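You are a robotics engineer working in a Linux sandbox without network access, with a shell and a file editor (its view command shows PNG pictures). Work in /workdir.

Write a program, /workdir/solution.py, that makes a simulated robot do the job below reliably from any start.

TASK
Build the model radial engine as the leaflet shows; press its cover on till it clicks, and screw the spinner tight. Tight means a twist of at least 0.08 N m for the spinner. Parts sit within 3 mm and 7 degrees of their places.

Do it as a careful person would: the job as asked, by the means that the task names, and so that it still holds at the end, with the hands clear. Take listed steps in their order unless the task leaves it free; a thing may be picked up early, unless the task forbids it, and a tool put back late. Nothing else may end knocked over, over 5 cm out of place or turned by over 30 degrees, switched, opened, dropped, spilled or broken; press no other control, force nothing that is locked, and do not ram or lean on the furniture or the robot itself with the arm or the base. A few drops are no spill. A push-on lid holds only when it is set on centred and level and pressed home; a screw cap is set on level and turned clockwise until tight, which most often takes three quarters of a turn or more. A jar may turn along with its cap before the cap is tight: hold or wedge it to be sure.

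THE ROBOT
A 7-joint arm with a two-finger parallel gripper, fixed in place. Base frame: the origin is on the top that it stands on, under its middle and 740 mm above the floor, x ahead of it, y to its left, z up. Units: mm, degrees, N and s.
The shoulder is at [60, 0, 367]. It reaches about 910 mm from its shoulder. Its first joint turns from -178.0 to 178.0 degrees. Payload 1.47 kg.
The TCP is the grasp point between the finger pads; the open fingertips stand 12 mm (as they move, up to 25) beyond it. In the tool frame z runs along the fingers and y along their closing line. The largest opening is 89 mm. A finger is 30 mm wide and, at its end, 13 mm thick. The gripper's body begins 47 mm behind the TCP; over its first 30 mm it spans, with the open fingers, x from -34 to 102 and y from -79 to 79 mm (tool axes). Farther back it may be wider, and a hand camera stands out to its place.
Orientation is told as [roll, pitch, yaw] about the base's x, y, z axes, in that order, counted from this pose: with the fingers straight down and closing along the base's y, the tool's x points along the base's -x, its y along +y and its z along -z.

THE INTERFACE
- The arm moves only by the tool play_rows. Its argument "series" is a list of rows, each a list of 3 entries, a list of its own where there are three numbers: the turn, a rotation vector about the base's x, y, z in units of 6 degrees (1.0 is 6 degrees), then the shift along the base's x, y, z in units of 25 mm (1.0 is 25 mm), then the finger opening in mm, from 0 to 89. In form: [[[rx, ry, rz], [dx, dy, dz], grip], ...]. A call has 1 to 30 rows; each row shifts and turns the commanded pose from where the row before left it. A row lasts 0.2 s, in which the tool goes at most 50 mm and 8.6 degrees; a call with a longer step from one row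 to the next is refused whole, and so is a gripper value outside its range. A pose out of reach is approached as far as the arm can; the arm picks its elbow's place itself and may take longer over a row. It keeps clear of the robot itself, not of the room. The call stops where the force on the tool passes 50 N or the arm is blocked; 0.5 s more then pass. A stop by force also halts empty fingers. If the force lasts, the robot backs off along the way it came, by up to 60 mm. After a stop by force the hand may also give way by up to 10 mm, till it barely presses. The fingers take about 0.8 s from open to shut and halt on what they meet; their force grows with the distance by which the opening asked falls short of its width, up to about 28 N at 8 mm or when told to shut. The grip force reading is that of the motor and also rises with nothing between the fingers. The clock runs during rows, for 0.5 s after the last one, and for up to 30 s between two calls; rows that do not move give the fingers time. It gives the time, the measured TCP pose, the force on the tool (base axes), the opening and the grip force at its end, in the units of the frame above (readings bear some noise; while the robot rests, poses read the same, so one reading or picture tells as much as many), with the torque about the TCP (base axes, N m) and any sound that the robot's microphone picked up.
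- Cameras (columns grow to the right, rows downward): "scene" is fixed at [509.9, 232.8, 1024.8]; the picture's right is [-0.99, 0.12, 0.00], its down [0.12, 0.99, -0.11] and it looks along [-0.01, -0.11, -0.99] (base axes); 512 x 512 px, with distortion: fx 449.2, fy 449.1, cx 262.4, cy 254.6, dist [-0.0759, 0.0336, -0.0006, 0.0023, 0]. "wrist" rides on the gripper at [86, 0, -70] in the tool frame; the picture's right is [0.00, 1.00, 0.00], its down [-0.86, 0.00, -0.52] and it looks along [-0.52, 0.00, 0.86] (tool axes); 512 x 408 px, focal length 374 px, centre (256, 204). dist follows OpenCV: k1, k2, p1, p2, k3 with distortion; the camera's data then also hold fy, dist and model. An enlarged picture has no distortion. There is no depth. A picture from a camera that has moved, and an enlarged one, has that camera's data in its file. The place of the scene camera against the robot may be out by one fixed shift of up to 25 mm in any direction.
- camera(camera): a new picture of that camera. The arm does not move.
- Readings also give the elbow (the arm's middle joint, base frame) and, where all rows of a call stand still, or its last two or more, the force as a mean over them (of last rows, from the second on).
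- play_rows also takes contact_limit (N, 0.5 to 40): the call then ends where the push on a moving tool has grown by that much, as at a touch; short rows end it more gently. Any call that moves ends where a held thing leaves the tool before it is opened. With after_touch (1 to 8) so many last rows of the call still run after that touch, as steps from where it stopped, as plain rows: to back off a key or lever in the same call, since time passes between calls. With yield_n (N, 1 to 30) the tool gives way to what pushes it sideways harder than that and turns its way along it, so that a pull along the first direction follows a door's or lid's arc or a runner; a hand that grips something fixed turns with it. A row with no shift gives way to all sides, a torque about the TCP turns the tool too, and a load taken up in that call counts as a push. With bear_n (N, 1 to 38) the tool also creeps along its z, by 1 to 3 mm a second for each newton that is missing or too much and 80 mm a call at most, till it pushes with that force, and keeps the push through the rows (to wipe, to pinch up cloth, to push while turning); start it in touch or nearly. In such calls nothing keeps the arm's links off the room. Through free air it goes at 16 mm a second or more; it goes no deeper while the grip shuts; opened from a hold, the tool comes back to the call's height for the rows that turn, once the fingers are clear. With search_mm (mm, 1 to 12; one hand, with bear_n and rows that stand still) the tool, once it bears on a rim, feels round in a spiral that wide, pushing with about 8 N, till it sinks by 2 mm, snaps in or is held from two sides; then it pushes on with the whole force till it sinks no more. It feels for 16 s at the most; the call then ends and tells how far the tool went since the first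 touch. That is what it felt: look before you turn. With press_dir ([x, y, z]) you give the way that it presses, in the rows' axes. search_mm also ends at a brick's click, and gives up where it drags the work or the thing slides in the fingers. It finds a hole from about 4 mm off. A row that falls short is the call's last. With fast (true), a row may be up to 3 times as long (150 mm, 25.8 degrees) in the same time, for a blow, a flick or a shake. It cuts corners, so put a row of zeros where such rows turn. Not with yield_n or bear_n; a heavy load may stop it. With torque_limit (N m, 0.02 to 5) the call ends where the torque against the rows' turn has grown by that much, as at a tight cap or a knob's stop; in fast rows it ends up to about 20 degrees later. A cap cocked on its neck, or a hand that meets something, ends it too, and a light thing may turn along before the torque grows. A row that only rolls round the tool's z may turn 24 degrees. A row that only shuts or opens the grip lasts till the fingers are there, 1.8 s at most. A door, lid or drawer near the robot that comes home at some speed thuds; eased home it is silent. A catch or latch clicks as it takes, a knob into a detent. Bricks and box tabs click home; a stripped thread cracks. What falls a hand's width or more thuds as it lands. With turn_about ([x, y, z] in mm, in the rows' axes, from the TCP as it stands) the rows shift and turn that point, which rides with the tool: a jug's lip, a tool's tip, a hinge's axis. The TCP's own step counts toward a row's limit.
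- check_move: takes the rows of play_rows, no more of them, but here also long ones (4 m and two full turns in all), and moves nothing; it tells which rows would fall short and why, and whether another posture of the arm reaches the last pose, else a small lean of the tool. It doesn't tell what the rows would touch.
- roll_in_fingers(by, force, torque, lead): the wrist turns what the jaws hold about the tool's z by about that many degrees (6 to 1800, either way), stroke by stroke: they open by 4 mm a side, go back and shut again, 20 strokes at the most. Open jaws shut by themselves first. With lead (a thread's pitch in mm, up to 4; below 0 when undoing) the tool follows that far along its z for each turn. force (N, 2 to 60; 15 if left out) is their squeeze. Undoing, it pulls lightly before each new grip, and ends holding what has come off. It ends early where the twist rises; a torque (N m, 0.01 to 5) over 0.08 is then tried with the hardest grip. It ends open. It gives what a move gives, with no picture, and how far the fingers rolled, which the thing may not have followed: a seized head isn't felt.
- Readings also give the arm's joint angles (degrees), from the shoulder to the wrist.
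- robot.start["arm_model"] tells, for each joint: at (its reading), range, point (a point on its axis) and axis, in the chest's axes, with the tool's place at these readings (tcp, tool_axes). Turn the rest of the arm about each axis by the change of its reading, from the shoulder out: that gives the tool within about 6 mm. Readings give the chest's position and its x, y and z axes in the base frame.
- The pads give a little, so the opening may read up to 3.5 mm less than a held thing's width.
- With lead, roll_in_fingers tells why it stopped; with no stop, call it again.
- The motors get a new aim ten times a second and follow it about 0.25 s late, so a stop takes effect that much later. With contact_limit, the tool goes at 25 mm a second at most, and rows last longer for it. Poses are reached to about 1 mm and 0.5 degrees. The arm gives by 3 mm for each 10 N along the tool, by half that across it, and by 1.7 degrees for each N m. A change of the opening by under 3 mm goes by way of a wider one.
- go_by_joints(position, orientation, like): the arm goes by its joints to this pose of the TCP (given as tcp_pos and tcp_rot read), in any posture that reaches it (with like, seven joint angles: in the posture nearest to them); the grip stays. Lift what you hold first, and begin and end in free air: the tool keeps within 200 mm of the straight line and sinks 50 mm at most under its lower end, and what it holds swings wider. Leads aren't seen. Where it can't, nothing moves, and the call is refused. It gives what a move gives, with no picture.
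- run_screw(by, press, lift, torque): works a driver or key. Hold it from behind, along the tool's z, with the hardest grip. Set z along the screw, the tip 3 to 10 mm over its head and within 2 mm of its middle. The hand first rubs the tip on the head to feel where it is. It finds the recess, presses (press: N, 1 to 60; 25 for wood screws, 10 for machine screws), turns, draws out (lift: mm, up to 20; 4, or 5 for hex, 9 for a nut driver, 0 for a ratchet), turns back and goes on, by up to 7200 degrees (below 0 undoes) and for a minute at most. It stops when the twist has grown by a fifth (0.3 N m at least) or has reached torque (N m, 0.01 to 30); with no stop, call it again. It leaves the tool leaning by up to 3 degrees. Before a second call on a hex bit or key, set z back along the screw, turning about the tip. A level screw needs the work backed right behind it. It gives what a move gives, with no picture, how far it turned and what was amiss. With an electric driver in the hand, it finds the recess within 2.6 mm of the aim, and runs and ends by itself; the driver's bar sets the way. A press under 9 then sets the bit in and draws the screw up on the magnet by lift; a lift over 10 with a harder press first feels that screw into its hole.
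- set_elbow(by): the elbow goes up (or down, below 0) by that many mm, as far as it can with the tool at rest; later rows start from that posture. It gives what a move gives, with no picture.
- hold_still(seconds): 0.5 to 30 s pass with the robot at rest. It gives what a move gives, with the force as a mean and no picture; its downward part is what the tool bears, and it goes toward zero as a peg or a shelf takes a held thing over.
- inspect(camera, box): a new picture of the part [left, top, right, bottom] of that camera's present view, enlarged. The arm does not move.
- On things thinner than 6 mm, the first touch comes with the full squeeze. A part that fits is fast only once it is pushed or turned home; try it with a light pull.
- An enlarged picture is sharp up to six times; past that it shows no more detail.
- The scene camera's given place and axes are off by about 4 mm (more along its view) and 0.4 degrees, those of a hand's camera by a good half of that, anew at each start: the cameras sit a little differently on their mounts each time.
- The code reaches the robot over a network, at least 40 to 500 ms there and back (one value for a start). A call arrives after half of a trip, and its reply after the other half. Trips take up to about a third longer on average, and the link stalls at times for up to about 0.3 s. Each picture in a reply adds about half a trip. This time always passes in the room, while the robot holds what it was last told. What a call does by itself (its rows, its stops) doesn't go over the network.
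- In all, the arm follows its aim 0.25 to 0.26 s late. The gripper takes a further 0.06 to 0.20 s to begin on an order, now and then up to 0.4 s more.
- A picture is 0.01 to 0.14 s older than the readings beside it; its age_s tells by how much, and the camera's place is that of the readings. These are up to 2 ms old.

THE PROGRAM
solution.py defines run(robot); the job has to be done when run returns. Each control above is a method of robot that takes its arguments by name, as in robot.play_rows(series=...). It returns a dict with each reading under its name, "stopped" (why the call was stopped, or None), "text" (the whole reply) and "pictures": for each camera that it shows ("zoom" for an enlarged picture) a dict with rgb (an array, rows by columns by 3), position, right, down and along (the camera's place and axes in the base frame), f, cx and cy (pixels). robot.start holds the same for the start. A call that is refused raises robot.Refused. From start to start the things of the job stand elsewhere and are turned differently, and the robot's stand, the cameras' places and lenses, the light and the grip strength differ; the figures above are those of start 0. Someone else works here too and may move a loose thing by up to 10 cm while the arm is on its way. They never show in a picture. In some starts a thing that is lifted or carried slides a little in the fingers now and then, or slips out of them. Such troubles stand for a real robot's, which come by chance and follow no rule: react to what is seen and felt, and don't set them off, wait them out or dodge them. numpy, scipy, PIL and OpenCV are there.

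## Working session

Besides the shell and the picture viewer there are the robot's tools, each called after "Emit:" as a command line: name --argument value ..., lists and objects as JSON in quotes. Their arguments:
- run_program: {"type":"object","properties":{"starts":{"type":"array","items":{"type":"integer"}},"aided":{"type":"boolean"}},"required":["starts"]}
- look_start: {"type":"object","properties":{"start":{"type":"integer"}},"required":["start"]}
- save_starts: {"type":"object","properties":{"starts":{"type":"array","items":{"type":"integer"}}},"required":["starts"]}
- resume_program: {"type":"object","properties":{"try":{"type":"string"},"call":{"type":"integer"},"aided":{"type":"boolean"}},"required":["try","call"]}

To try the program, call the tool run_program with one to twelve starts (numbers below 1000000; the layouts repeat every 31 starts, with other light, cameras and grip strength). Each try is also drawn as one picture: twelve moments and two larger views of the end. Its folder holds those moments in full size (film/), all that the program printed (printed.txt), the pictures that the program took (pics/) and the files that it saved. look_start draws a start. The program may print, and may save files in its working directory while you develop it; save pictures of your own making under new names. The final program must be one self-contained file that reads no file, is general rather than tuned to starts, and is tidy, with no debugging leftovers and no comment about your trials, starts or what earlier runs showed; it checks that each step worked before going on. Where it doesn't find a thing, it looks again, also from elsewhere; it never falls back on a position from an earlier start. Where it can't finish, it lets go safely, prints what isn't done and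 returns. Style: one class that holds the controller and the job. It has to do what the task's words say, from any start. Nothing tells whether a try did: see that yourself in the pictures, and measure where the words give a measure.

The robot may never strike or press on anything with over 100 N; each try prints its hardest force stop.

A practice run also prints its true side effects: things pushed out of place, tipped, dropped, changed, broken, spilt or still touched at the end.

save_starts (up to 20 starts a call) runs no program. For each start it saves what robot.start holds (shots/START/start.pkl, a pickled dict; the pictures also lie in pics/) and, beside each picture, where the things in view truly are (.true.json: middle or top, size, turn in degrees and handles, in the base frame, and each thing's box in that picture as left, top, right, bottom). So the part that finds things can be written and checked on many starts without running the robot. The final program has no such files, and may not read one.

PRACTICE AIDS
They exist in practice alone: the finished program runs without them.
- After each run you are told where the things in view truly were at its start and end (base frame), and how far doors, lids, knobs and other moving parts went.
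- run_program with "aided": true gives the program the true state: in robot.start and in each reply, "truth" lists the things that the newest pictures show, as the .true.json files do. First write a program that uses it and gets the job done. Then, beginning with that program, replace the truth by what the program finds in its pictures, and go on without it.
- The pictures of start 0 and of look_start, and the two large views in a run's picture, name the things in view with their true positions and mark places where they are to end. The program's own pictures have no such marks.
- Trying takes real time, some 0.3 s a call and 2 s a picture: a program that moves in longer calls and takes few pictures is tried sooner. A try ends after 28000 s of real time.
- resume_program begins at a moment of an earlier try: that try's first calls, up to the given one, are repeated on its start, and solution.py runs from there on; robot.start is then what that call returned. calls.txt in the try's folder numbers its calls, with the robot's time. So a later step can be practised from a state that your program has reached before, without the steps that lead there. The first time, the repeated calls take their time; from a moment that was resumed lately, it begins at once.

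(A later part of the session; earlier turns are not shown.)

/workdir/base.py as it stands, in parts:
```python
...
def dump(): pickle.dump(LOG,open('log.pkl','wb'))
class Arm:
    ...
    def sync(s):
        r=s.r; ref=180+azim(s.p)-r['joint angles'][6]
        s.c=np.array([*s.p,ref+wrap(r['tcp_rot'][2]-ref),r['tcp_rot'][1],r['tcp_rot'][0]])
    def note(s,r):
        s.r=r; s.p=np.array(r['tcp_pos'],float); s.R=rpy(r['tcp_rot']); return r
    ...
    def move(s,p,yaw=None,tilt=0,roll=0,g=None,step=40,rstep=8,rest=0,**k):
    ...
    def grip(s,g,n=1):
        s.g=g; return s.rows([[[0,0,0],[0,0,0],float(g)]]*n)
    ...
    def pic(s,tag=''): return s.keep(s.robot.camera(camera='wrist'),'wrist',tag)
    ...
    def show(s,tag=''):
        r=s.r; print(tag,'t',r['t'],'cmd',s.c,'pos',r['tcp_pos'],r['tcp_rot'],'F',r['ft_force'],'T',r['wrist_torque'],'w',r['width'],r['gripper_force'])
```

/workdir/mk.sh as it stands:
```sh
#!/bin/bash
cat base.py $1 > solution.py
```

View /tmp/a.png

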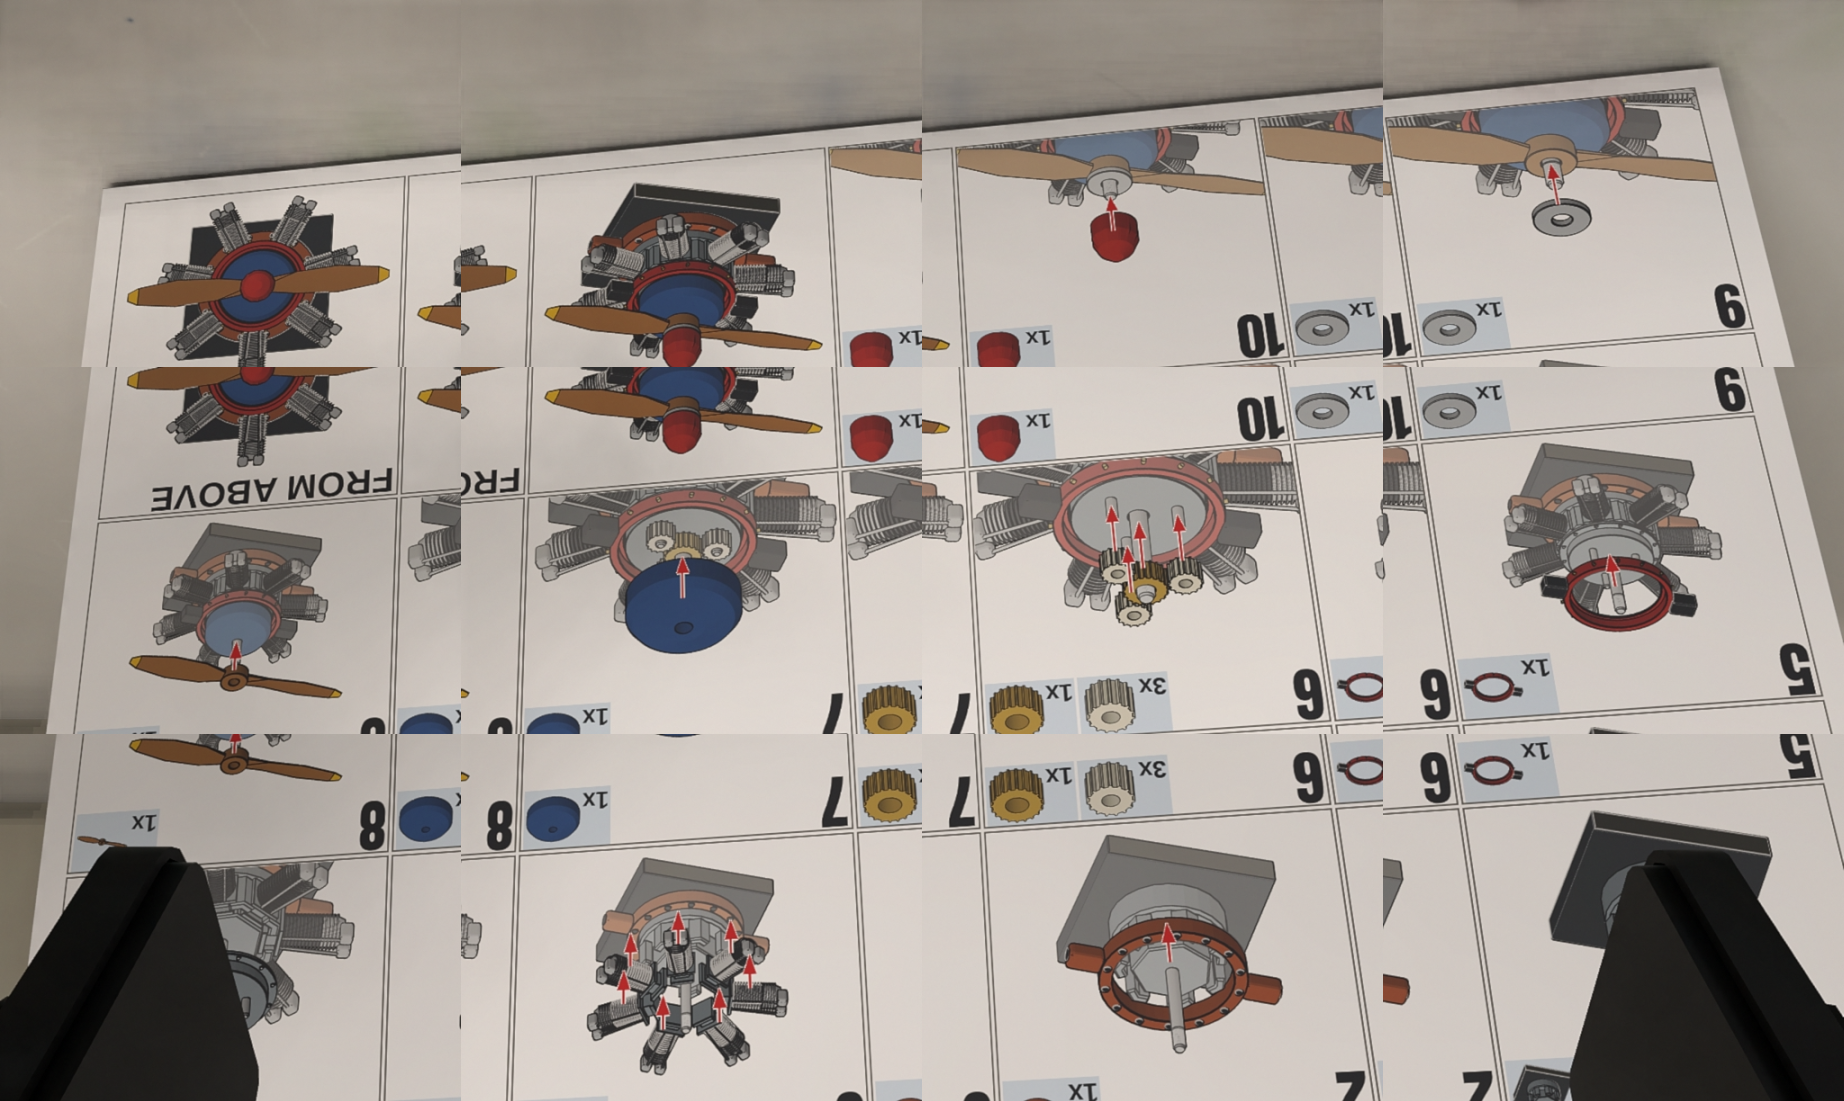

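View /tmp/b.png

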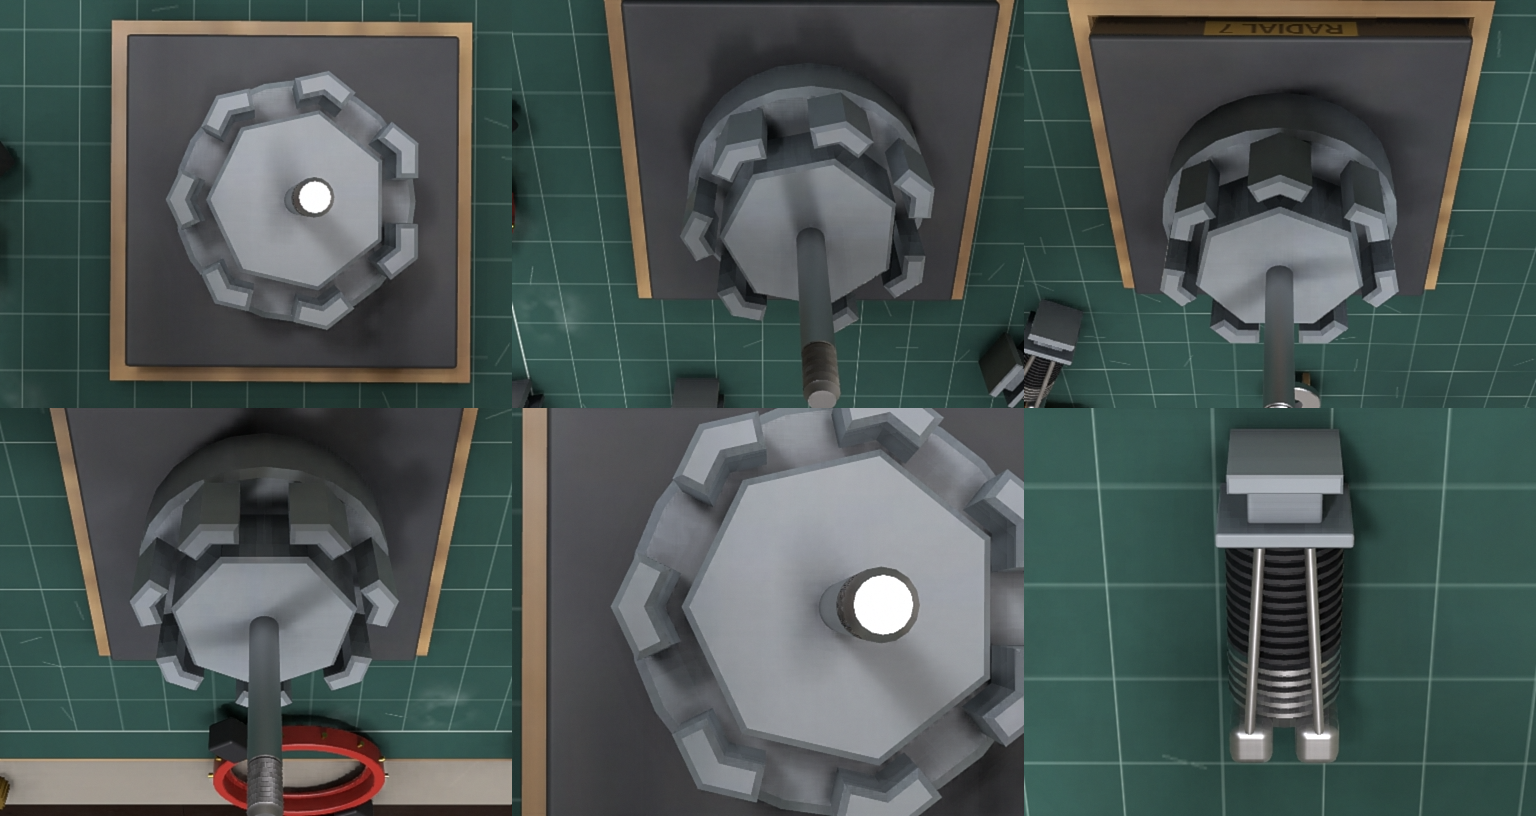

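View /tmp/c.png

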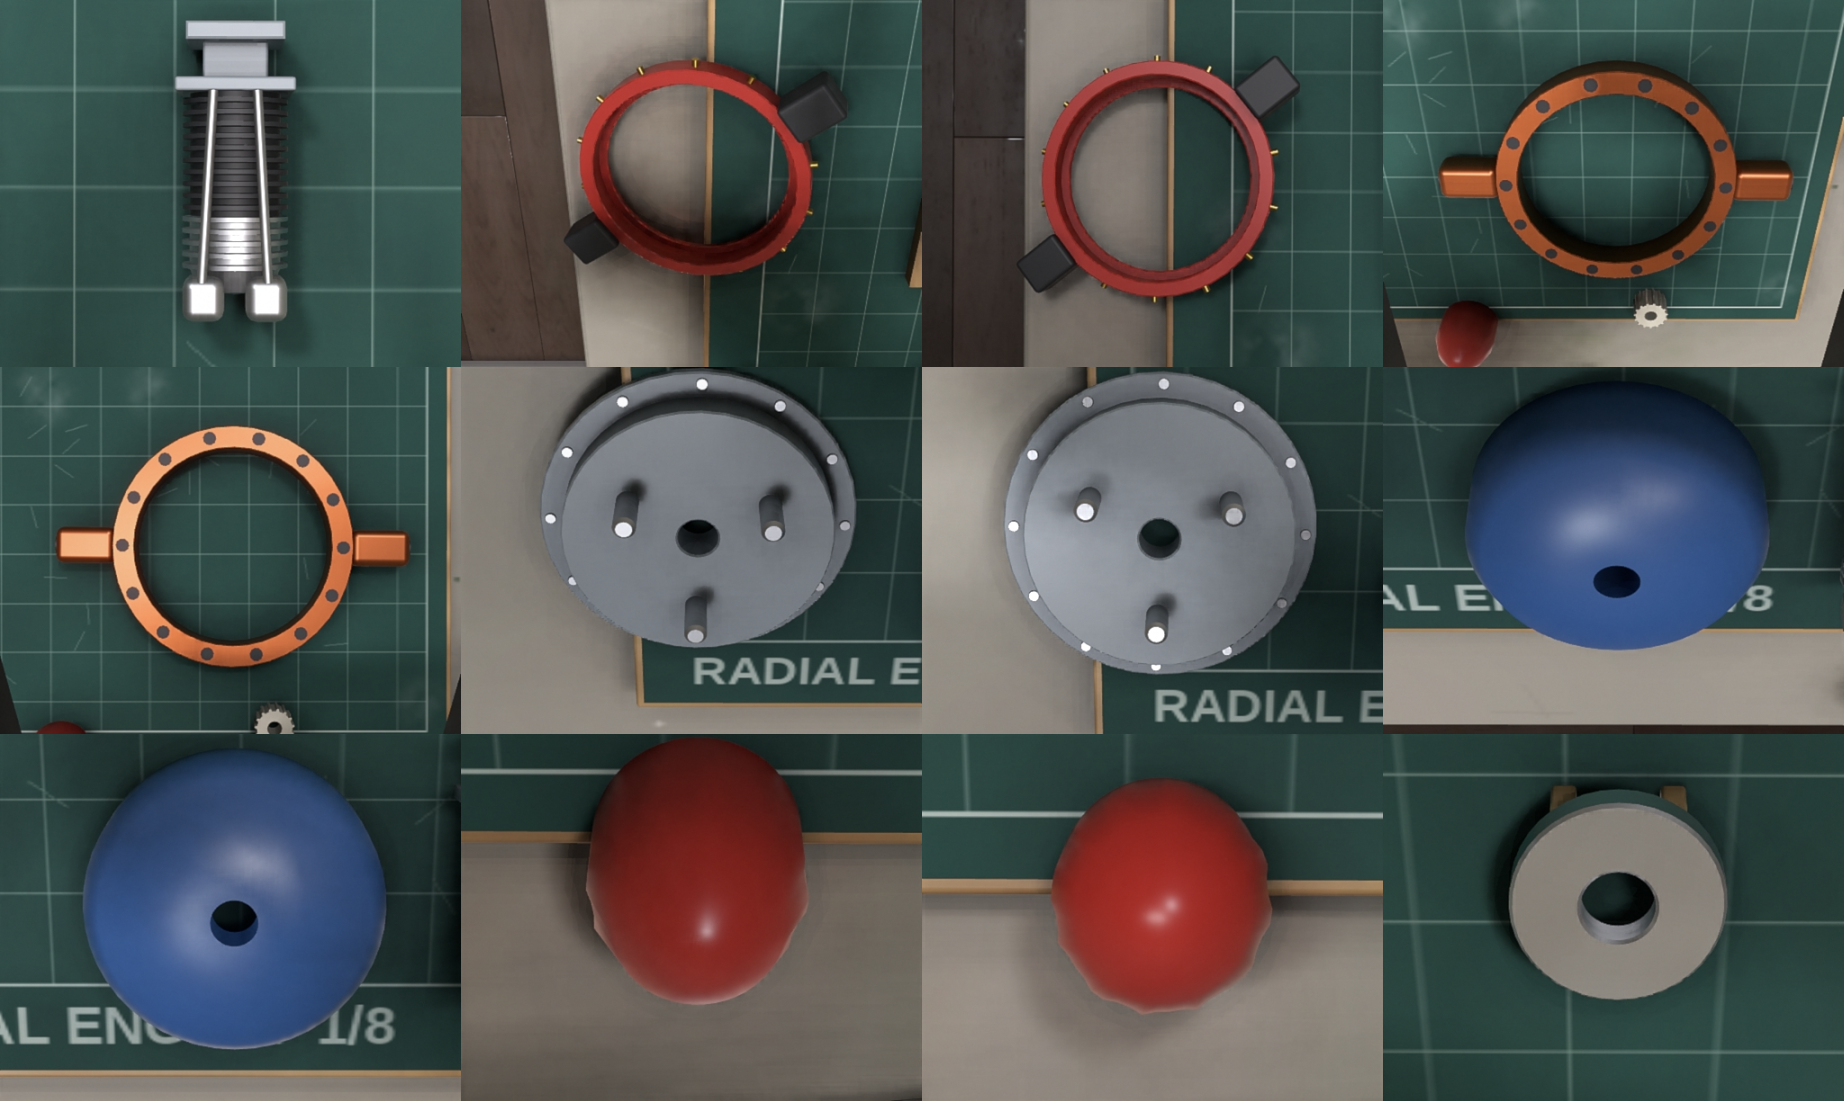

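View /tmp/d.png

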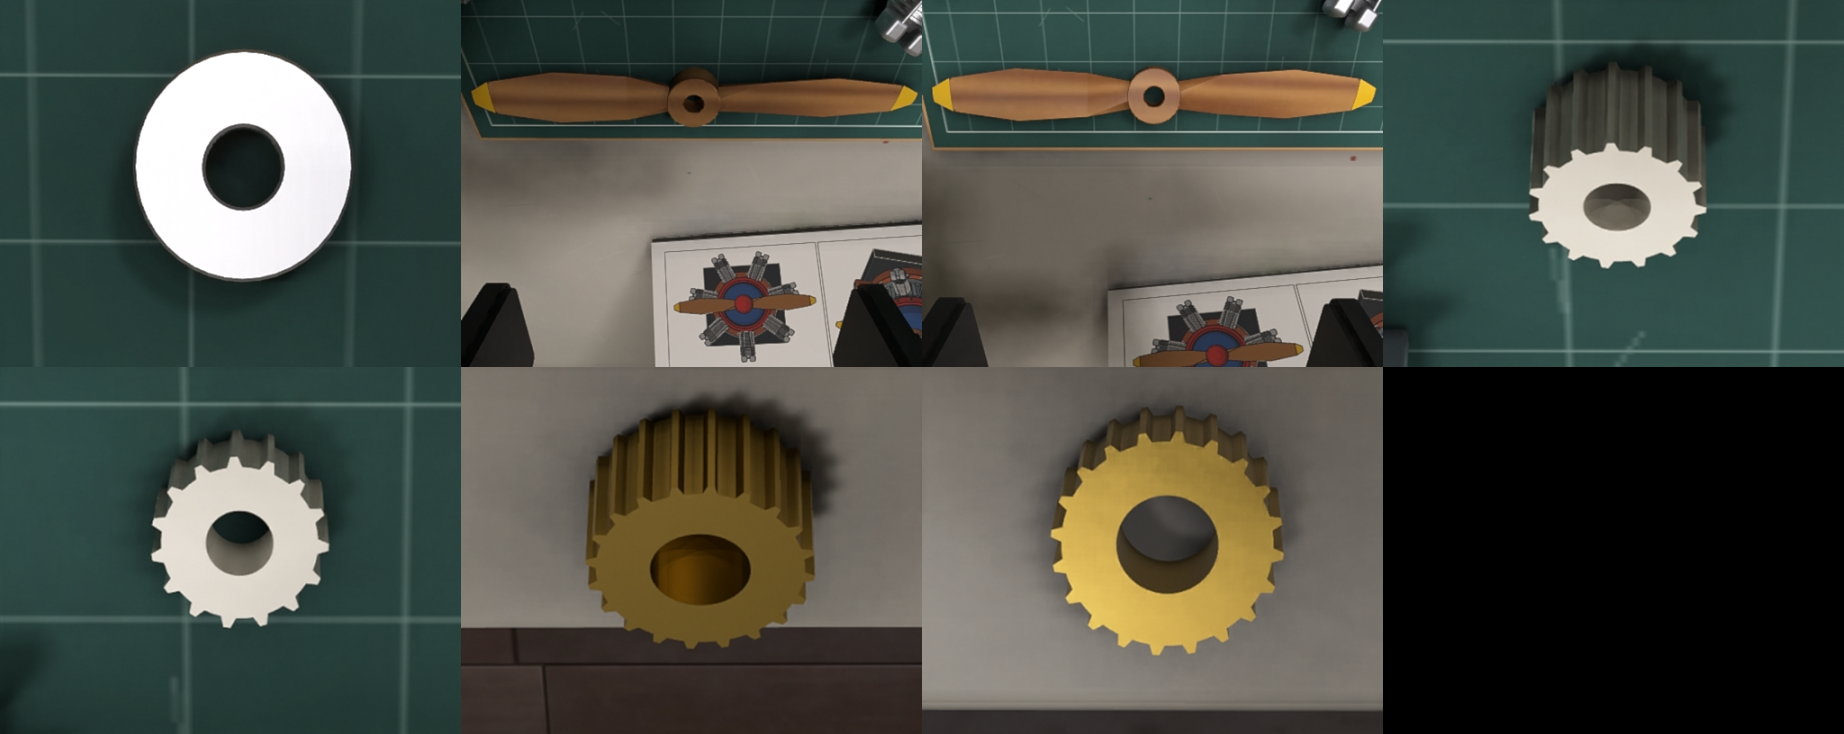

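```bash
cd /workdir; python3 - <<'E'
import json,numpy as np
ab={'exhaust ring':'EX','finned cylinder':'c','ignition ring':'IG','large gear':'LG','small gear':'g','gear housing':'HO','propeller':'PR','hub plate':'HUB','crankcase cover':'COV','spinner':'SP'}
for i in range(16):
    t=json.load(open(f'/workdir/shots/{i}/pics/000_scene.true.json'))['things']
    print(i,' '.join(f"{ab[x['name']]}({x['centre'][0]:.0f},{x['centre'][1]:.0f},{x['centre'][2]:.0f}"+(f" y{x['yaw']:.0f}" if ab[x['name']] in('HUB','PR','EX') else '')+(f" T{x['tilt']}" if x['tilt'] else '')+(f" R{np.hypot(x['centre'][0]-60,x['centre'][1]):.0f}" if not 200<np.hypot(x['centre'][0]-60,x['centre'][1])<690 else '')+")" for x in t if x['tilt'] or ab[x['name']] in('HUB',) or not 200<np.hypot(x['centre'][0]-60,x['centre'][1])<690))
E
cat > e2.py <<'E'
def run(robot):
    a=Arm(robot)
    a.move([540,-10,200],180,rest=2); a.show()
    for i in range(3):
        a.grip(89,2); a.show('rest')
    for d in [(0.2,0,0),(0.2,0,0),(0.2,0,0),(0.2,0,0),(-0.2,0,0),(-0.2,0,0),(-0.2,0,0),(-0.2,0,0),(0,0.3,0),(0,0.3,0),(0,-0.3,0),(0,-0.3,0),(0,0,-1),(0,0,-1),(5,0,0),(-5,0,0),(0,5,0),(0,-5,0),(0,0,-30),(0,0,30)]:
        a.move(a.c[:3]+d,rest=2); print(d,a.p-a.c[:3],a.r['tcp_rot'],a.r['ft_force'])
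    for i in range(3):
        p=a.pic(); print(a.p,p['position'],p['along']*100,p['right']*100,p['age_s'])
    for g in [89,70,50,30,20,10,0]:
        a.move([570,0,50],90,g=g,rest=3); a.sync()
        a.move([570,0,10],90,step=1.5,contact_limit=2); a.show(f'touch {g}'); 
        a.note(robot.hold_still(seconds=1)); a.show('   held'); a.sync()
        a.move([570,0,60],90)
    print(a.r['text'])
    r=robot.check_move(series=[[[0,0,0],[240/25,0,0],0]]); print(r)
E
./mk.sh e2.py
```

```text
0 EX(774,-77,16 y169 R718) c(243,-38,21 R187) IG(594,207,16 T15) HUB(526,-65,19 y180)
1 EX(839,26,13 y-47 T8 R779) c(221,63,21 R173) IG(825,185,15 T14 R787) HO(720,213,22 R694) HUB(526,-15,19 y-180)
2 c(179,26,21 R122) c(159,122,17 T25 R157) c(462,-146,11 T90) IG(794,65,12 T10 R737) g(807,-27,5 R747) HO(761,196,19 T15 R728) HUB(476,-65,19 y180)
3 c(574,197,21 T11) c(163,82,19 T18 R132) c(256,223,17 T13) HO(753,159,22 R711) HUB(476,-65,19 y-180)
4 EX(759,128,16 y177 R711) c(172,283,21 T11) IG(702,267,16 R695) g(795,344,5 R812) HO(676,417,19 T15 R744) HUB(476,135,19 y180)
5 IG(815,112,16 R763) LG(793,211,15 R763) HO(711,248,22 R697) PR(247,-43,16 y88 R192) HUB(526,-15,19 y180)
6 c(204,115,21 R184) IG(722,277,16 T15 R718) PR(230,63,16 y-180 R181) HUB(426,85,19 y-180)
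7 c(154,76,11 R121) c(177,-24,21 R119) IG(454,209,15 T12) g(810,-74,5 R754) HUB(476,-65,19 y180)
8 c(196,90,21 R163) IG(755,178,16 R717) LG(730,336,5 R750) HUB(476,35,19 y-180)
9 EX(758,-23,13 y-81 T6 R698) c(158,322,11 T90) c(157,239,17 T23) c(176,107,21 R158) c(238,65,21 R189) g(750,261,15 R738) HO(754,102,22 R701) HUB(476,35,19 y-180)
10 EX(757,-23,13 y-93 T7 R697) IG(795,166,13 T7 R754) LG(399,313,10 T48) HO(639,319,18 T14) PR(174,68,16 y89 R133) HUB(476,35,19 y180)
11 IG(517,-563,16 R725) g(621,-424,5 T180 R703) HUB(220,-453,19 y135)
12 EX(812,-124,12 y-111 T8 R762) c(210,128,18 T28 R197) IG(830,56,15 T9 R772) LG(507,-123,10 T41) g(834,179,7 T90 R794) HO(748,154,22 R705) HUB(526,-65,19 y-180)
13 EX(822,41,16 y-173 T8 R763) c(359,321,17 T14) c(279,311,19 T19) c(185,259,11 T90) IG(841,226,13 T8 R813) g(779,124,15 R730) HO(708,298,22 R713) HUB(526,35,19 y-180)
14 c(223,-19,21 R164) c(471,219,17 T15) HUB(526,-65,19 y180)
15 c(231,331,11 T90) c(297,343,11 T90) IG(828,243,14 T13 R806) HO(735,239,22 R716) HUB(526,35,19 y-180)
```

Emit:
run_program --starts '[7]'

```text
start 7: the program ran to its end; ended at 103 s after 56 calls; force stops 0; side effects: none; picture: runs/005_start7/film.png
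truly, at the start (base frame, mm): exhaust ring middle [682.0, -31.0, 16.0], turned 179.0 degrees; finned cylinder middle [154.0, 76.0, 11.0], turned 78.0 degrees; finned cylinder middle [334.0, 112.0, 21.0], turned -180.0 degrees; finned cylinder middle [615.0, 158.0, 21.0], turned 91.0 degrees; finned cylinder middle [368.0, -33.0, 21.0], turned -117.0 degrees; finned cylinder middle [332.0, 186.0, 21.0], turned -168.0 degrees; finned cylinder middle [150.0, 198.0, 11.0], turned -94.0 degrees; finned cylinder middle [177.0, -24.0, 21.0], turned 157.0 degrees; ignition ring middle [454.0, 209.0, 15.0], turned -51.0 degrees; large gear middle [602.0, 235.0, 5.0], turned 174.0 degrees; small gear middle [698.0, -101.0, 15.0], turned -64.0 degrees; small gear middle [810.0, -74.0, 5.0], turned 37.0 degrees; small gear middle [584.0, 114.0, 15.0], turned -87.0 degrees; gear housing middle [670.0, 163.0, 22.0], turned 180.0 degrees; propeller middle [280.0, -87.0, 16.0], turned 180.0 degrees; hub plate middle [476.0, -65.0, 19.0], turned 180.0 degrees
truly, at the end (base frame, mm): exhaust ring middle [682.0, -31.0, 16.0], turned 179.0 degrees; finned cylinder middle [154.0, 76.0, 11.0], turned 78.0 degrees; finned cylinder middle [334.0, 112.0, 21.0], turned -180.0 degrees; finned cylinder middle [615.0, 158.0, 21.0], turned 91.0 degrees; finned cylinder middle [368.0, -33.0, 21.0], turned -116.0 degrees; finned cylinder middle [332.0, 186.0, 21.0], turned -168.0 degrees; finned cylinder middle [150.0, 198.0, 11.0], turned -94.0 degrees; finned cylinder middle [177.0, -24.0, 21.0], turned 157.0 degrees; ignition ring middle [454.0, 209.0, 15.0], turned -51.0 degrees; large gear middle [602.0, 235.0, 5.0], turned 174.0 degrees; small gear middle [698.0, -101.0, 15.0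], turned -64.0 degrees; small gear middle [810.0, -74.0, 5.0], turned 37.0 degrees; small gear middle [584.0, 114.0, 15.0], turned -87.0 degrees; gear housing middle [670.0, 163.0, 22.0], turned 180.0 degrees; propeller middle [280.0, -87.0, 16.0], turned -180.0 degrees; hub plate middle [476.0, -65.0, 19.0], turned 180.0 degrees
.7, -0.2, 35.0] [-0.2, -0.1, 89.7] F [0.1, -0.1, -0.1] T [-0.01, 0.0, 0.01] w 29.9 0.1
   held t 76.2 cmd [570.7  -0.2  35.   89.7  -0.1  -0.2] pos [570.5, -0.1, 35.0] [-0.2, -0.1, 89.7] F [-0.2, 0.5, 0.0] T [-0.02, 0.0, -0.02] w 29.9 0.0
stopped stopped in row 12: the force on the tool changed by as much as was asked; the commanded pose now lies on the row's line, as far along as the tool got
touch 20 t 82.5 cmd [570.4  -0.3  35.3  90.2   0.2   0.1] pos [570.4, -0.3, 35.3] [0.1, 0.2, 90.2] F [-0.8, -0.3, 0.7] T [-0.03, 0.01, -0.01] w 20.0 0.1
   held t 84.4 cmd [570.4  -0.3  35.3  90.2   0.2   0.1] pos [569.7, 0.4, 35.4] [0.1, 0.2, 90.2] F [0.3, 0.2, 0.2] T [-0.01, 0.01, 0.01] w 20.0 0.1
stopped stopped in row 12: the force on the tool changed by as much as was asked; the commanded pose now lies on the row's line, as far along as the tool got
touch 10 t 90.7 cmd [569.9   0.1  35.2  89.7  -0.2  -0.1] pos [569.9, 0.1, 35.2] [-0.1, -0.2, 89.7] F [-0.7, 0.0, 0.8] T [-0.02, 0.02, 0.01] w 9.9 0.1
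   held t 92.7 cmd [569.9   0.1  35.2  89.7  -0.2  -0.1] pos [569.9, 0.1, 35.2] [-0.2, -0.2, 89.7] F [-0.5, 0.2, 0.3] T [0.04, 0.0, 0.03] w 9.9 0.0
stopped stopped in row 13: the force on the tool changed by as much as was asked; the commanded pose now lies on the row's line, as far along as the tool got
touch 0 t 99.0 cmd [570.2  -0.   34.5  90.2   0.2   0.3] pos [570.2, -0.0, 34.5] [0.3, 0.2, 90.2] F [0.0, 0.2, 1.7] T [-0.02, -0.01, -0.01] w 0.0 22.8
   held t 100.9 cmd [570.2  -0.   34.5  90.2   0.2   0.3] pos [570.2, -0.0, 34.5] [0.3, 0.2, 90.2] F [0.1, -0.1, 0.9] T [0.01, -0.03, 0.0] w 0.0 22.6
t: 102.0
tcp_pos: [568.2, -0.0, 59.1]
tcp_rot: [0.1, -0.2, 90.2]
ft_force: [0.0, -0.4, 0.6]
wrist_torque: [-0.03, -0.04, 0.04]
width: 0.0
gripper_force: 23.4
joint angles: [-2.7, 34.8, 2.5, 118.7, -2.6, 26.7, 91.5]
elbow: [270.9, -7.9, 577.7]
joints allow a turn about the tool's z of: [120.0, -310.0]
chest position: [-0.1, -0.1, 367.0]
chest axes: [[1.0, 0.0, 0.0], [0.0, 1.0, 0.0], [0.0, 0.0, 1.0]]
{'stopped': None, 'text': 'would fall short: row 1 (row 1: the arm is stretched; short by 25.0 mm and 0.0 degrees; no clear posture reaches the last pose from here; it does with the tool turned by [0.0, -30.0, 0.0] degrees about the base axes)', 'would fall short': 'row 1 (row 1: the arm is stretched; short by 25.0 mm and 0.0 degrees; no clear posture reaches the last pose from here; it does with the tool turned by [0.0, -30.0, 0.0] degrees about the base axes)', 'pictures': {}}
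```

```bash
cd /workdir; grep -v stopped runs/005_start7/printed.txt | head -42 | cut -c1-170
```

```text
 t 5.8 cmd [540. -10. 200. 180.   0.   0.] pos [540.9, -7.9, 197.7] [0.2, -0.2, -179.8] F [-0.5, -0.1, -1.0] T [-0.02, 0.0, -0.03] w 88.8 0.1
rest t 7.1 cmd [540. -10. 200. 180.   0.   0.] pos [540.9, -7.9, 197.7] [0.2, -0.2, -179.8] F [0.5, 1.4, -0.1] T [0.02, -0.01, -0.02] w 88.8 0.1
rest t 8.5 cmd [540. -10. 200. 180.   0.   0.] pos [540.9, -7.9, 197.7] [0.2, -0.2, -179.8] F [0.5, 0.1, 0.0] T [0.01, 0.02, 0.0] w 88.8 0.0
rest t 9.8 cmd [540. -10. 200. 180.   0.   0.] pos [540.9, -7.9, 197.7] [0.2, -0.2, -179.8] F [0.4, 0.5, -0.5] T [0.01, -0.01, -0.03] w 88.8 0.1
(0.2, 0, 0) [ 0.7  2.1 -2.3] [0.2, -0.2, -179.8] [-0.5, -0.2, 0.3]
(0.2, 0, 0) [ 0.5  1.9 -1. ] [0.2, -0.2, -179.8] [-0.5, 0.5, -0.1]
(0.2, 0, 0) [ 0.8  0.8 -1.5] [0.2, -0.2, -179.8] [-0.5, 0.9, 0.6]
(0.2, 0, 0) [ 0.6  0.8 -1.4] [0.2, -0.2, -179.8] [-1.6, -0.2, 0.2]
(-0.2, 0, 0) [ 0.8  0.8 -1.4] [0.2, -0.2, -179.8] [0.1, 0.1, 0.5]
(-0.2, 0, 0) [ 1.   0.8 -1.4] [0.2, -0.2, -179.8] [-0.7, 0.8, 0.4]
(-0.2, 0, 0) [ 1.3  0.8 -0.3] [0.2, -0.2, -179.8] [-0.2, -0.2, 0.2]
(-0.2, 0, 0) [ 1.5  0.8 -0.3] [0.2, -0.2, -179.8] [-0.1, 0.4, -0.3]
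(0, 0.3, 0) [ 1.5  0.5 -0.3] [0.2, -0.2, -179.8] [0.1, 0.6, -0.4]
(0, 0.3, 0) [ 0.4  0.4 -0.2] [0.2, -0.2, -179.8] [0.8, -0.4, 0.3]
(0, -0.3, 0) [ 0.4  0.7 -0.3] [0.2, -0.2, -179.8] [-0.1, 0.1, -1.0]
(0, -0.3, 0) [ 0.4  1.  -0.3] [0.2, -0.2, -179.8] [-0.1, 0.2, -0.2]
(0, 0, -1) [ 1.4  0.4 -0.3] [0.2, -0.2, -179.8] [0.4, -0.1, -0.2]
(0, 0, -1) [ 1.4  0.7 -0.4] [0.2, -0.2, -179.8] [0.2, -0.1, -0.6]
(5, 0, 0) [ 0.9  0.6 -0.5] [0.2, -0.2, -179.8] [0.4, 0.8, 1.2]
(-5, 0, 0) [1.2 0.8 0.1] [0.2, -0.2, -179.8] [1.0, -0.1, -0.2]
(0, 5, 0) [1.2 0.6 0.2] [0.2, -0.2, -179.8] [-0.9, 0.0, -1.5]
(0, -5, 0) [1.1 0.4 0. ] [0.2, -0.2, -179.8] [0.2, -0.1, -0.4]
(0, 0, -30) [1.1 0.5 0.4] [-0.1, 0.1, -179.9] [0.5, -0.4, 0.0]
(0, 0, 30) [0.4 1.  0.1] [-0.1, 0.1, -179.9] [-0.1, -0.2, 0.1]
[540.4  -9.  198.1] [626.4  -9.  268.5] [-51.62  -0.15 -85.65] [   0.21 -100.      0.05] 0.028
[540.4  -9.  198.1] [626.4  -9.  268.5] [-51.61  -0.14 -85.65] [   0.2  -100.      0.06] 0.034
[540.4  -9.  198.1] [626.4  -9.  268.5] [-51.61  -0.15 -85.65] [   0.21 -100.      0.06] 0.049
touch 89 t 49.3 cmd [571.5   0.2  37.8  90.1   0.    0.1] pos [571.5, 0.2, 37.8] [0.1, 0.0, 90.1] F [-0.1, 0.0, 0.4] T [0.01, 0.01, 0.03] w 88.8 0.0
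   held t 51.2 cmd [571.5   0.2  37.8  90.1   0.    0.1] pos [571.5, 0.2, 37.9] [0.1, 0.0, 90.1] F [0.2, -0.4, 0.9] T [0.03, -0.02, 0.03] w 88.8 0.0
touch 70 t 57.8 cmd [570.   -0.   34.7  90.1   0.    0.1] pos [570.0, -0.0, 34.7] [0.1, 0.0, 90.1] F [0.8, 0.3, 1.4] T [0.01, 0.03, 0.01] w 70.3 0.0
   held t 59.7 cmd [570.   -0.   34.7  90.1   0.    0.1] pos [569.9, -0.0, 34.7] [0.1, 0.0, 90.1] F [0.3, -0.6, 1.1] T [-0.04, 0.02, 0.03] w 70.3 0.0
touch 50 t 66.2 cmd [569.4   0.2  33.1  90.1   0.    0.1] pos [569.4, 0.2, 33.1] [0.1, 0.0, 90.1] F [-0.2, -0.1, 0.5] T [-0.01, -0.04, -0.05] w 49.8 0.0
   held t 68.1 cmd [569.4   0.2  33.1  90.1   0.    0.1] pos [569.4, 0.2, 33.1] [0.1, 0.0, 90.1] F [-0.7, -0.6, 0.8] T [-0.02, 0.0, -0.02] w 49.8 0.0
touch 30 t 74.3 cmd [570.7  -0.2  35.   89.7  -0.1  -0.2] pos [570.7, -0.2, 35.0] [-0.2, -0.1, 89.7] F [0.1, -0.1, -0.1] T [-0.01, 0.0, 0.01] w 29.9 0.1
   held t 76.2 cmd [570.7  -0.2  35.   89.7  -0.1  -0.2] pos [570.5, -0.1, 35.0] [-0.2, -0.1, 89.7] F [-0.2, 0.5, 0.0] T [-0.02, 0.0, -0.02] w 29.9 0.0
touch 20 t 82.5 cmd [570.4  -0.3  35.3  90.2   0.2   0.1] pos [570.4, -0.3, 35.3] [0.1, 0.2, 90.2] F [-0.8, -0.3, 0.7] T [-0.03, 0.01, -0.01] w 20.0 0.1
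   held t 84.4 cmd [570.4  -0.3  35.3  90.2   0.2   0.1] pos [569.7, 0.4, 35.4] [0.1, 0.2, 90.2] F [0.3, 0.2, 0.2] T [-0.01, 0.01, 0.01] w 20.0 0.1
touch 10 t 90.7 cmd [569.9   0.1  35.2  89.7  -0.2  -0.1] pos [569.9, 0.1, 35.2] [-0.1, -0.2, 89.7] F [-0.7, 0.0, 0.8] T [-0.02, 0.02, 0.01] w 9.9 0.1
   held t 92.7 cmd [569.9   0.1  35.2  89.7  -0.2  -0.1] pos [569.9, 0.1, 35.2] [-0.2, -0.2, 89.7] F [-0.5, 0.2, 0.3] T [0.04, 0.0, 0.03] w 9.9 0.0
touch 0 t 99.0 cmd [570.2  -0.   34.5  90.2   0.2   0.3] pos [570.2, -0.0, 34.5] [0.3, 0.2, 90.2] F [0.0, 0.2, 1.7] T [-0.02, -0.01, -0.01] w 0.0 22.8
   held t 100.9 cmd [570.2  -0.   34.5  90.2   0.2   0.3] pos [570.2, -0.0, 34.5] [0.3, 0.2, 90.2] F [0.1, -0.1, 0.9] T [0.01, -0.03, 0.0] w 0.0 22.6
t: 102.0
```

```bash
cd /workdir; cat > e2.py <<'E'
def run(robot):
    a=Arm(robot)
    a.move([476,85,180],180,rest=2); a.show()
    out=[]
    def rec(tag):
        out.append((tag,a.c.copy(),a.p.copy(),a.r['tcp_rot'],a.r['joint angles'],a.r['elbow']))
    for ax in range(3):
        for sg in (1,-1):
            for i in range(12):
                d=np.zeros(3); d[ax]=0.25*sg
                a.move(a.c[:3]+d,rest=1); rec(f'step{ax}{sg}')
    for i in range(6):
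        a.move(a.c[:3]+[0,0,20]); a.move(a.c[:3]-[0,0,20],rest=1); rec('updown')
    for i in range(4):
        a.note(robot.hold_still(seconds=3)); rec('hold')
    for i in range(12):
        a.move(a.c[:3]-[0,0,2],step=1); rec('down')
    pickle.dump(out,open('out.pkl','wb'))
    a.move([570,20,120],180)
    for g in [89,70,50,30,20,10,0]:
        a.move([570,0,45],90,g=g,rest=3); a.sync()
        a.move([570,0,10],90,step=1,contact_limit=4); a.show(f'touch {g}'); 
        a.note(robot.hold_still(seconds=1)); a.show('   held'); a.sync()
        a.move([570,0,50],90)
E
./mk.sh e2.py
```

```text
(no output)
```

Emit:
run_program --starts '[7]'

```text
start 7: the program ran to its end; ended at 215 s after 130 calls; force stops 0; side effects: none; picture: runs/006_start7/film.png
truly, at the start (base frame, mm): exhaust ring middle [682.0, -31.0, 16.0], turned 179.0 degrees; finned cylinder middle [154.0, 76.0, 11.0], turned 78.0 degrees; finned cylinder middle [334.0, 112.0, 21.0], turned -180.0 degrees; finned cylinder middle [615.0, 158.0, 21.0], turned 91.0 degrees; finned cylinder middle [368.0, -33.0, 21.0], turned -117.0 degrees; finned cylinder middle [332.0, 186.0, 21.0], turned -168.0 degrees; finned cylinder middle [150.0, 198.0, 11.0], turned -94.0 degrees; finned cylinder middle [177.0, -24.0, 21.0], turned 157.0 degrees; ignition ring middle [454.0, 209.0, 15.0], turned -51.0 degrees; large gear middle [602.0, 235.0, 5.0], turned 174.0 degrees; small gear middle [698.0, -101.0, 15.0], turned -64.0 degrees; small gear middle [810.0, -74.0, 5.0], turned 37.0 degrees; small gear middle [584.0, 114.0, 15.0], turned -87.0 degrees; gear housing middle [670.0, 163.0, 22.0], turned 180.0 degrees; propeller middle [280.0, -87.0, 16.0], turned 180.0 degrees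; hub plate middle [476.0, -65.0, 19.0], turned 180.0 degrees
truly, at the end (base frame, mm): exhaust ring middle [682.0, -31.0, 16.0], turned 179.0 degrees; finned cylinder middle [154.0, 76.0, 11.0], turned 78.0 degrees; finned cylinder middle [334.0, 112.0, 21.0], turned 180.0 degrees; finned cylinder middle [615.0, 158.0, 21.0], turned 91.0 degrees; finned cylinder middle [368.0, -33.0, 21.0], turned -116.0 degrees; finned cylinder middle [332.0, 186.0, 21.0], turned -168.0 degrees; finned cylinder middle [150.0, 198.0, 11.0], turned -94.0 degrees; finned cylinder middle [177.0, -24.0, 21.0], turned 157.0 degrees; ignition ring middle [454.0, 209.0, 15.0], turned -51.0 degrees; large gear middle [602.0, 235.0, 5.0], turned 174.0 degrees; small gear middle [698.0, -101.0, 15.0], turned -64.0 degrees; small gear middle [810.0, -74.0, 5.0], turned 37.0 degrees; small gear middle [584.0, 114.0, 15.0], turned -87.0 degrees; gear housing middle [670.0, 163.0, 22.0], turned -180.0 degrees; propeller middle [280.0, -87.0, 16.0], turned -180.0 degrees; hub plate middle [476.0, -65.0, 19.0], turned 180.0 degrees
0.0, 0.3] T [0.01, 0.0, 0.02] w 70.1 0.0
   held t 170.2 cmd [570.8  -0.7  35.   90.2   0.   -0.4] pos [570.7, -0.7, 35.0] [-0.4, 0.0, 90.2] F [-0.2, 0.9, 0.8] T [-0.04, 0.04, 0.01] w 70.1 0.1
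stopped stopped in row 14: the force on the tool changed by as much as was asked; the commanded pose now lies on the row's line, as far along as the tool got
touch 50 t 177.0 cmd [569.5   0.1  33.2  89.6  -0.2   0.1] pos [569.5, 0.1, 33.2] [0.1, -0.2, 89.6] F [0.4, 0.5, 0.3] T [-0.02, -0.02, 0.02] w 50.1 0.0
   held t 178.9 cmd [569.5   0.1  33.2  89.6  -0.2   0.1] pos [569.6, 0.1, 33.2] [0.1, -0.2, 89.6] F [-1.0, 0.7, 1.4] T [0.0, 0.0, -0.01] w 50.1 0.0
stopped stopped in row 13: the force on the tool changed by as much as was asked; the commanded pose now lies on the row's line, as far along as the tool got
touch 30 t 185.7 cmd [569.7   0.4  34.9  90.2   0.2   0. ] pos [569.7, 0.4, 34.9] [0.0, 0.2, 90.2] F [-0.8, -0.9, -0.6] T [-0.01, -0.03, -0.01] w 29.9 0.1
   held t 187.6 cmd [569.7   0.4  34.9  90.2   0.2   0. ] pos [569.9, 0.4, 34.9] [0.0, 0.2, 90.2] F [-0.2, 0.7, 0.0] T [0.01, 0.03, 0.0] w 29.9 0.0
stopped stopped in row 14: the force on the tool changed by as much as was asked; the commanded pose now lies on the row's line, as far along as the tool got
touch 20 t 194.2 cmd [569.6  -0.1  35.4  89.7  -0.2  -0.1] pos [569.6, -0.1, 35.4] [-0.1, -0.2, 89.7] F [-0.2, 0.1, 0.8] T [0.01, 0.01, -0.02] w 20.2 0.1
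   held t 196.1 cmd [569.6  -0.1  35.4  89.7  -0.2  -0.1] pos [569.6, -0.1, 35.4] [-0.1, -0.2, 89.7] F [0.6, 0.0, 0.1] T [-0.01, 0.01, 0.0] w 20.2 0.0
stopped stopped in row 13: the force on the tool changed by as much as was asked; the commanded pose now lies on the row's line, as far along as the tool got
touch 10 t 202.8 cmd [569.8  -0.1  35.1  90.2   0.2   0.1] pos [569.8, -0.1, 35.1] [0.1, 0.2, 90.2] F [-0.2, 0.1, 0.5] T [0.03, -0.02, -0.01] w 10.1 0.0
   held t 204.7 cmd [569.8  -0.1  35.1  90.2   0.2   0.1] pos [569.8, -0.1, 35.1] [0.1, 0.2, 90.2] F [-0.4, -0.3, 1.0] T [0.01, 0.01, -0.02] w 10.1 0.0
stopped stopped in row 14: the force on the tool changed by as much as was asked; the commanded pose now lies on the row's line, as far along as the tool got
touch 0 t 211.3 cmd [570.3   0.2  34.7  89.9  -0.3   0.3] pos [570.3, 0.2, 34.7] [0.3, -0.3, 89.9] F [-0.8, -0.4, -0.2] T [0.0, 0.05, -0.03] w 0.0 22.7
   held t 213.2 cmd [570.3   0.2  34.7  89.9  -0.3   0.3] pos [570.4, 0.2, 34.7] [0.2, -0.3, 89.9] F [-0.4, 0.4, 0.6] T [-0.04, -0.02, 0.0] w 0.0 22.5
```

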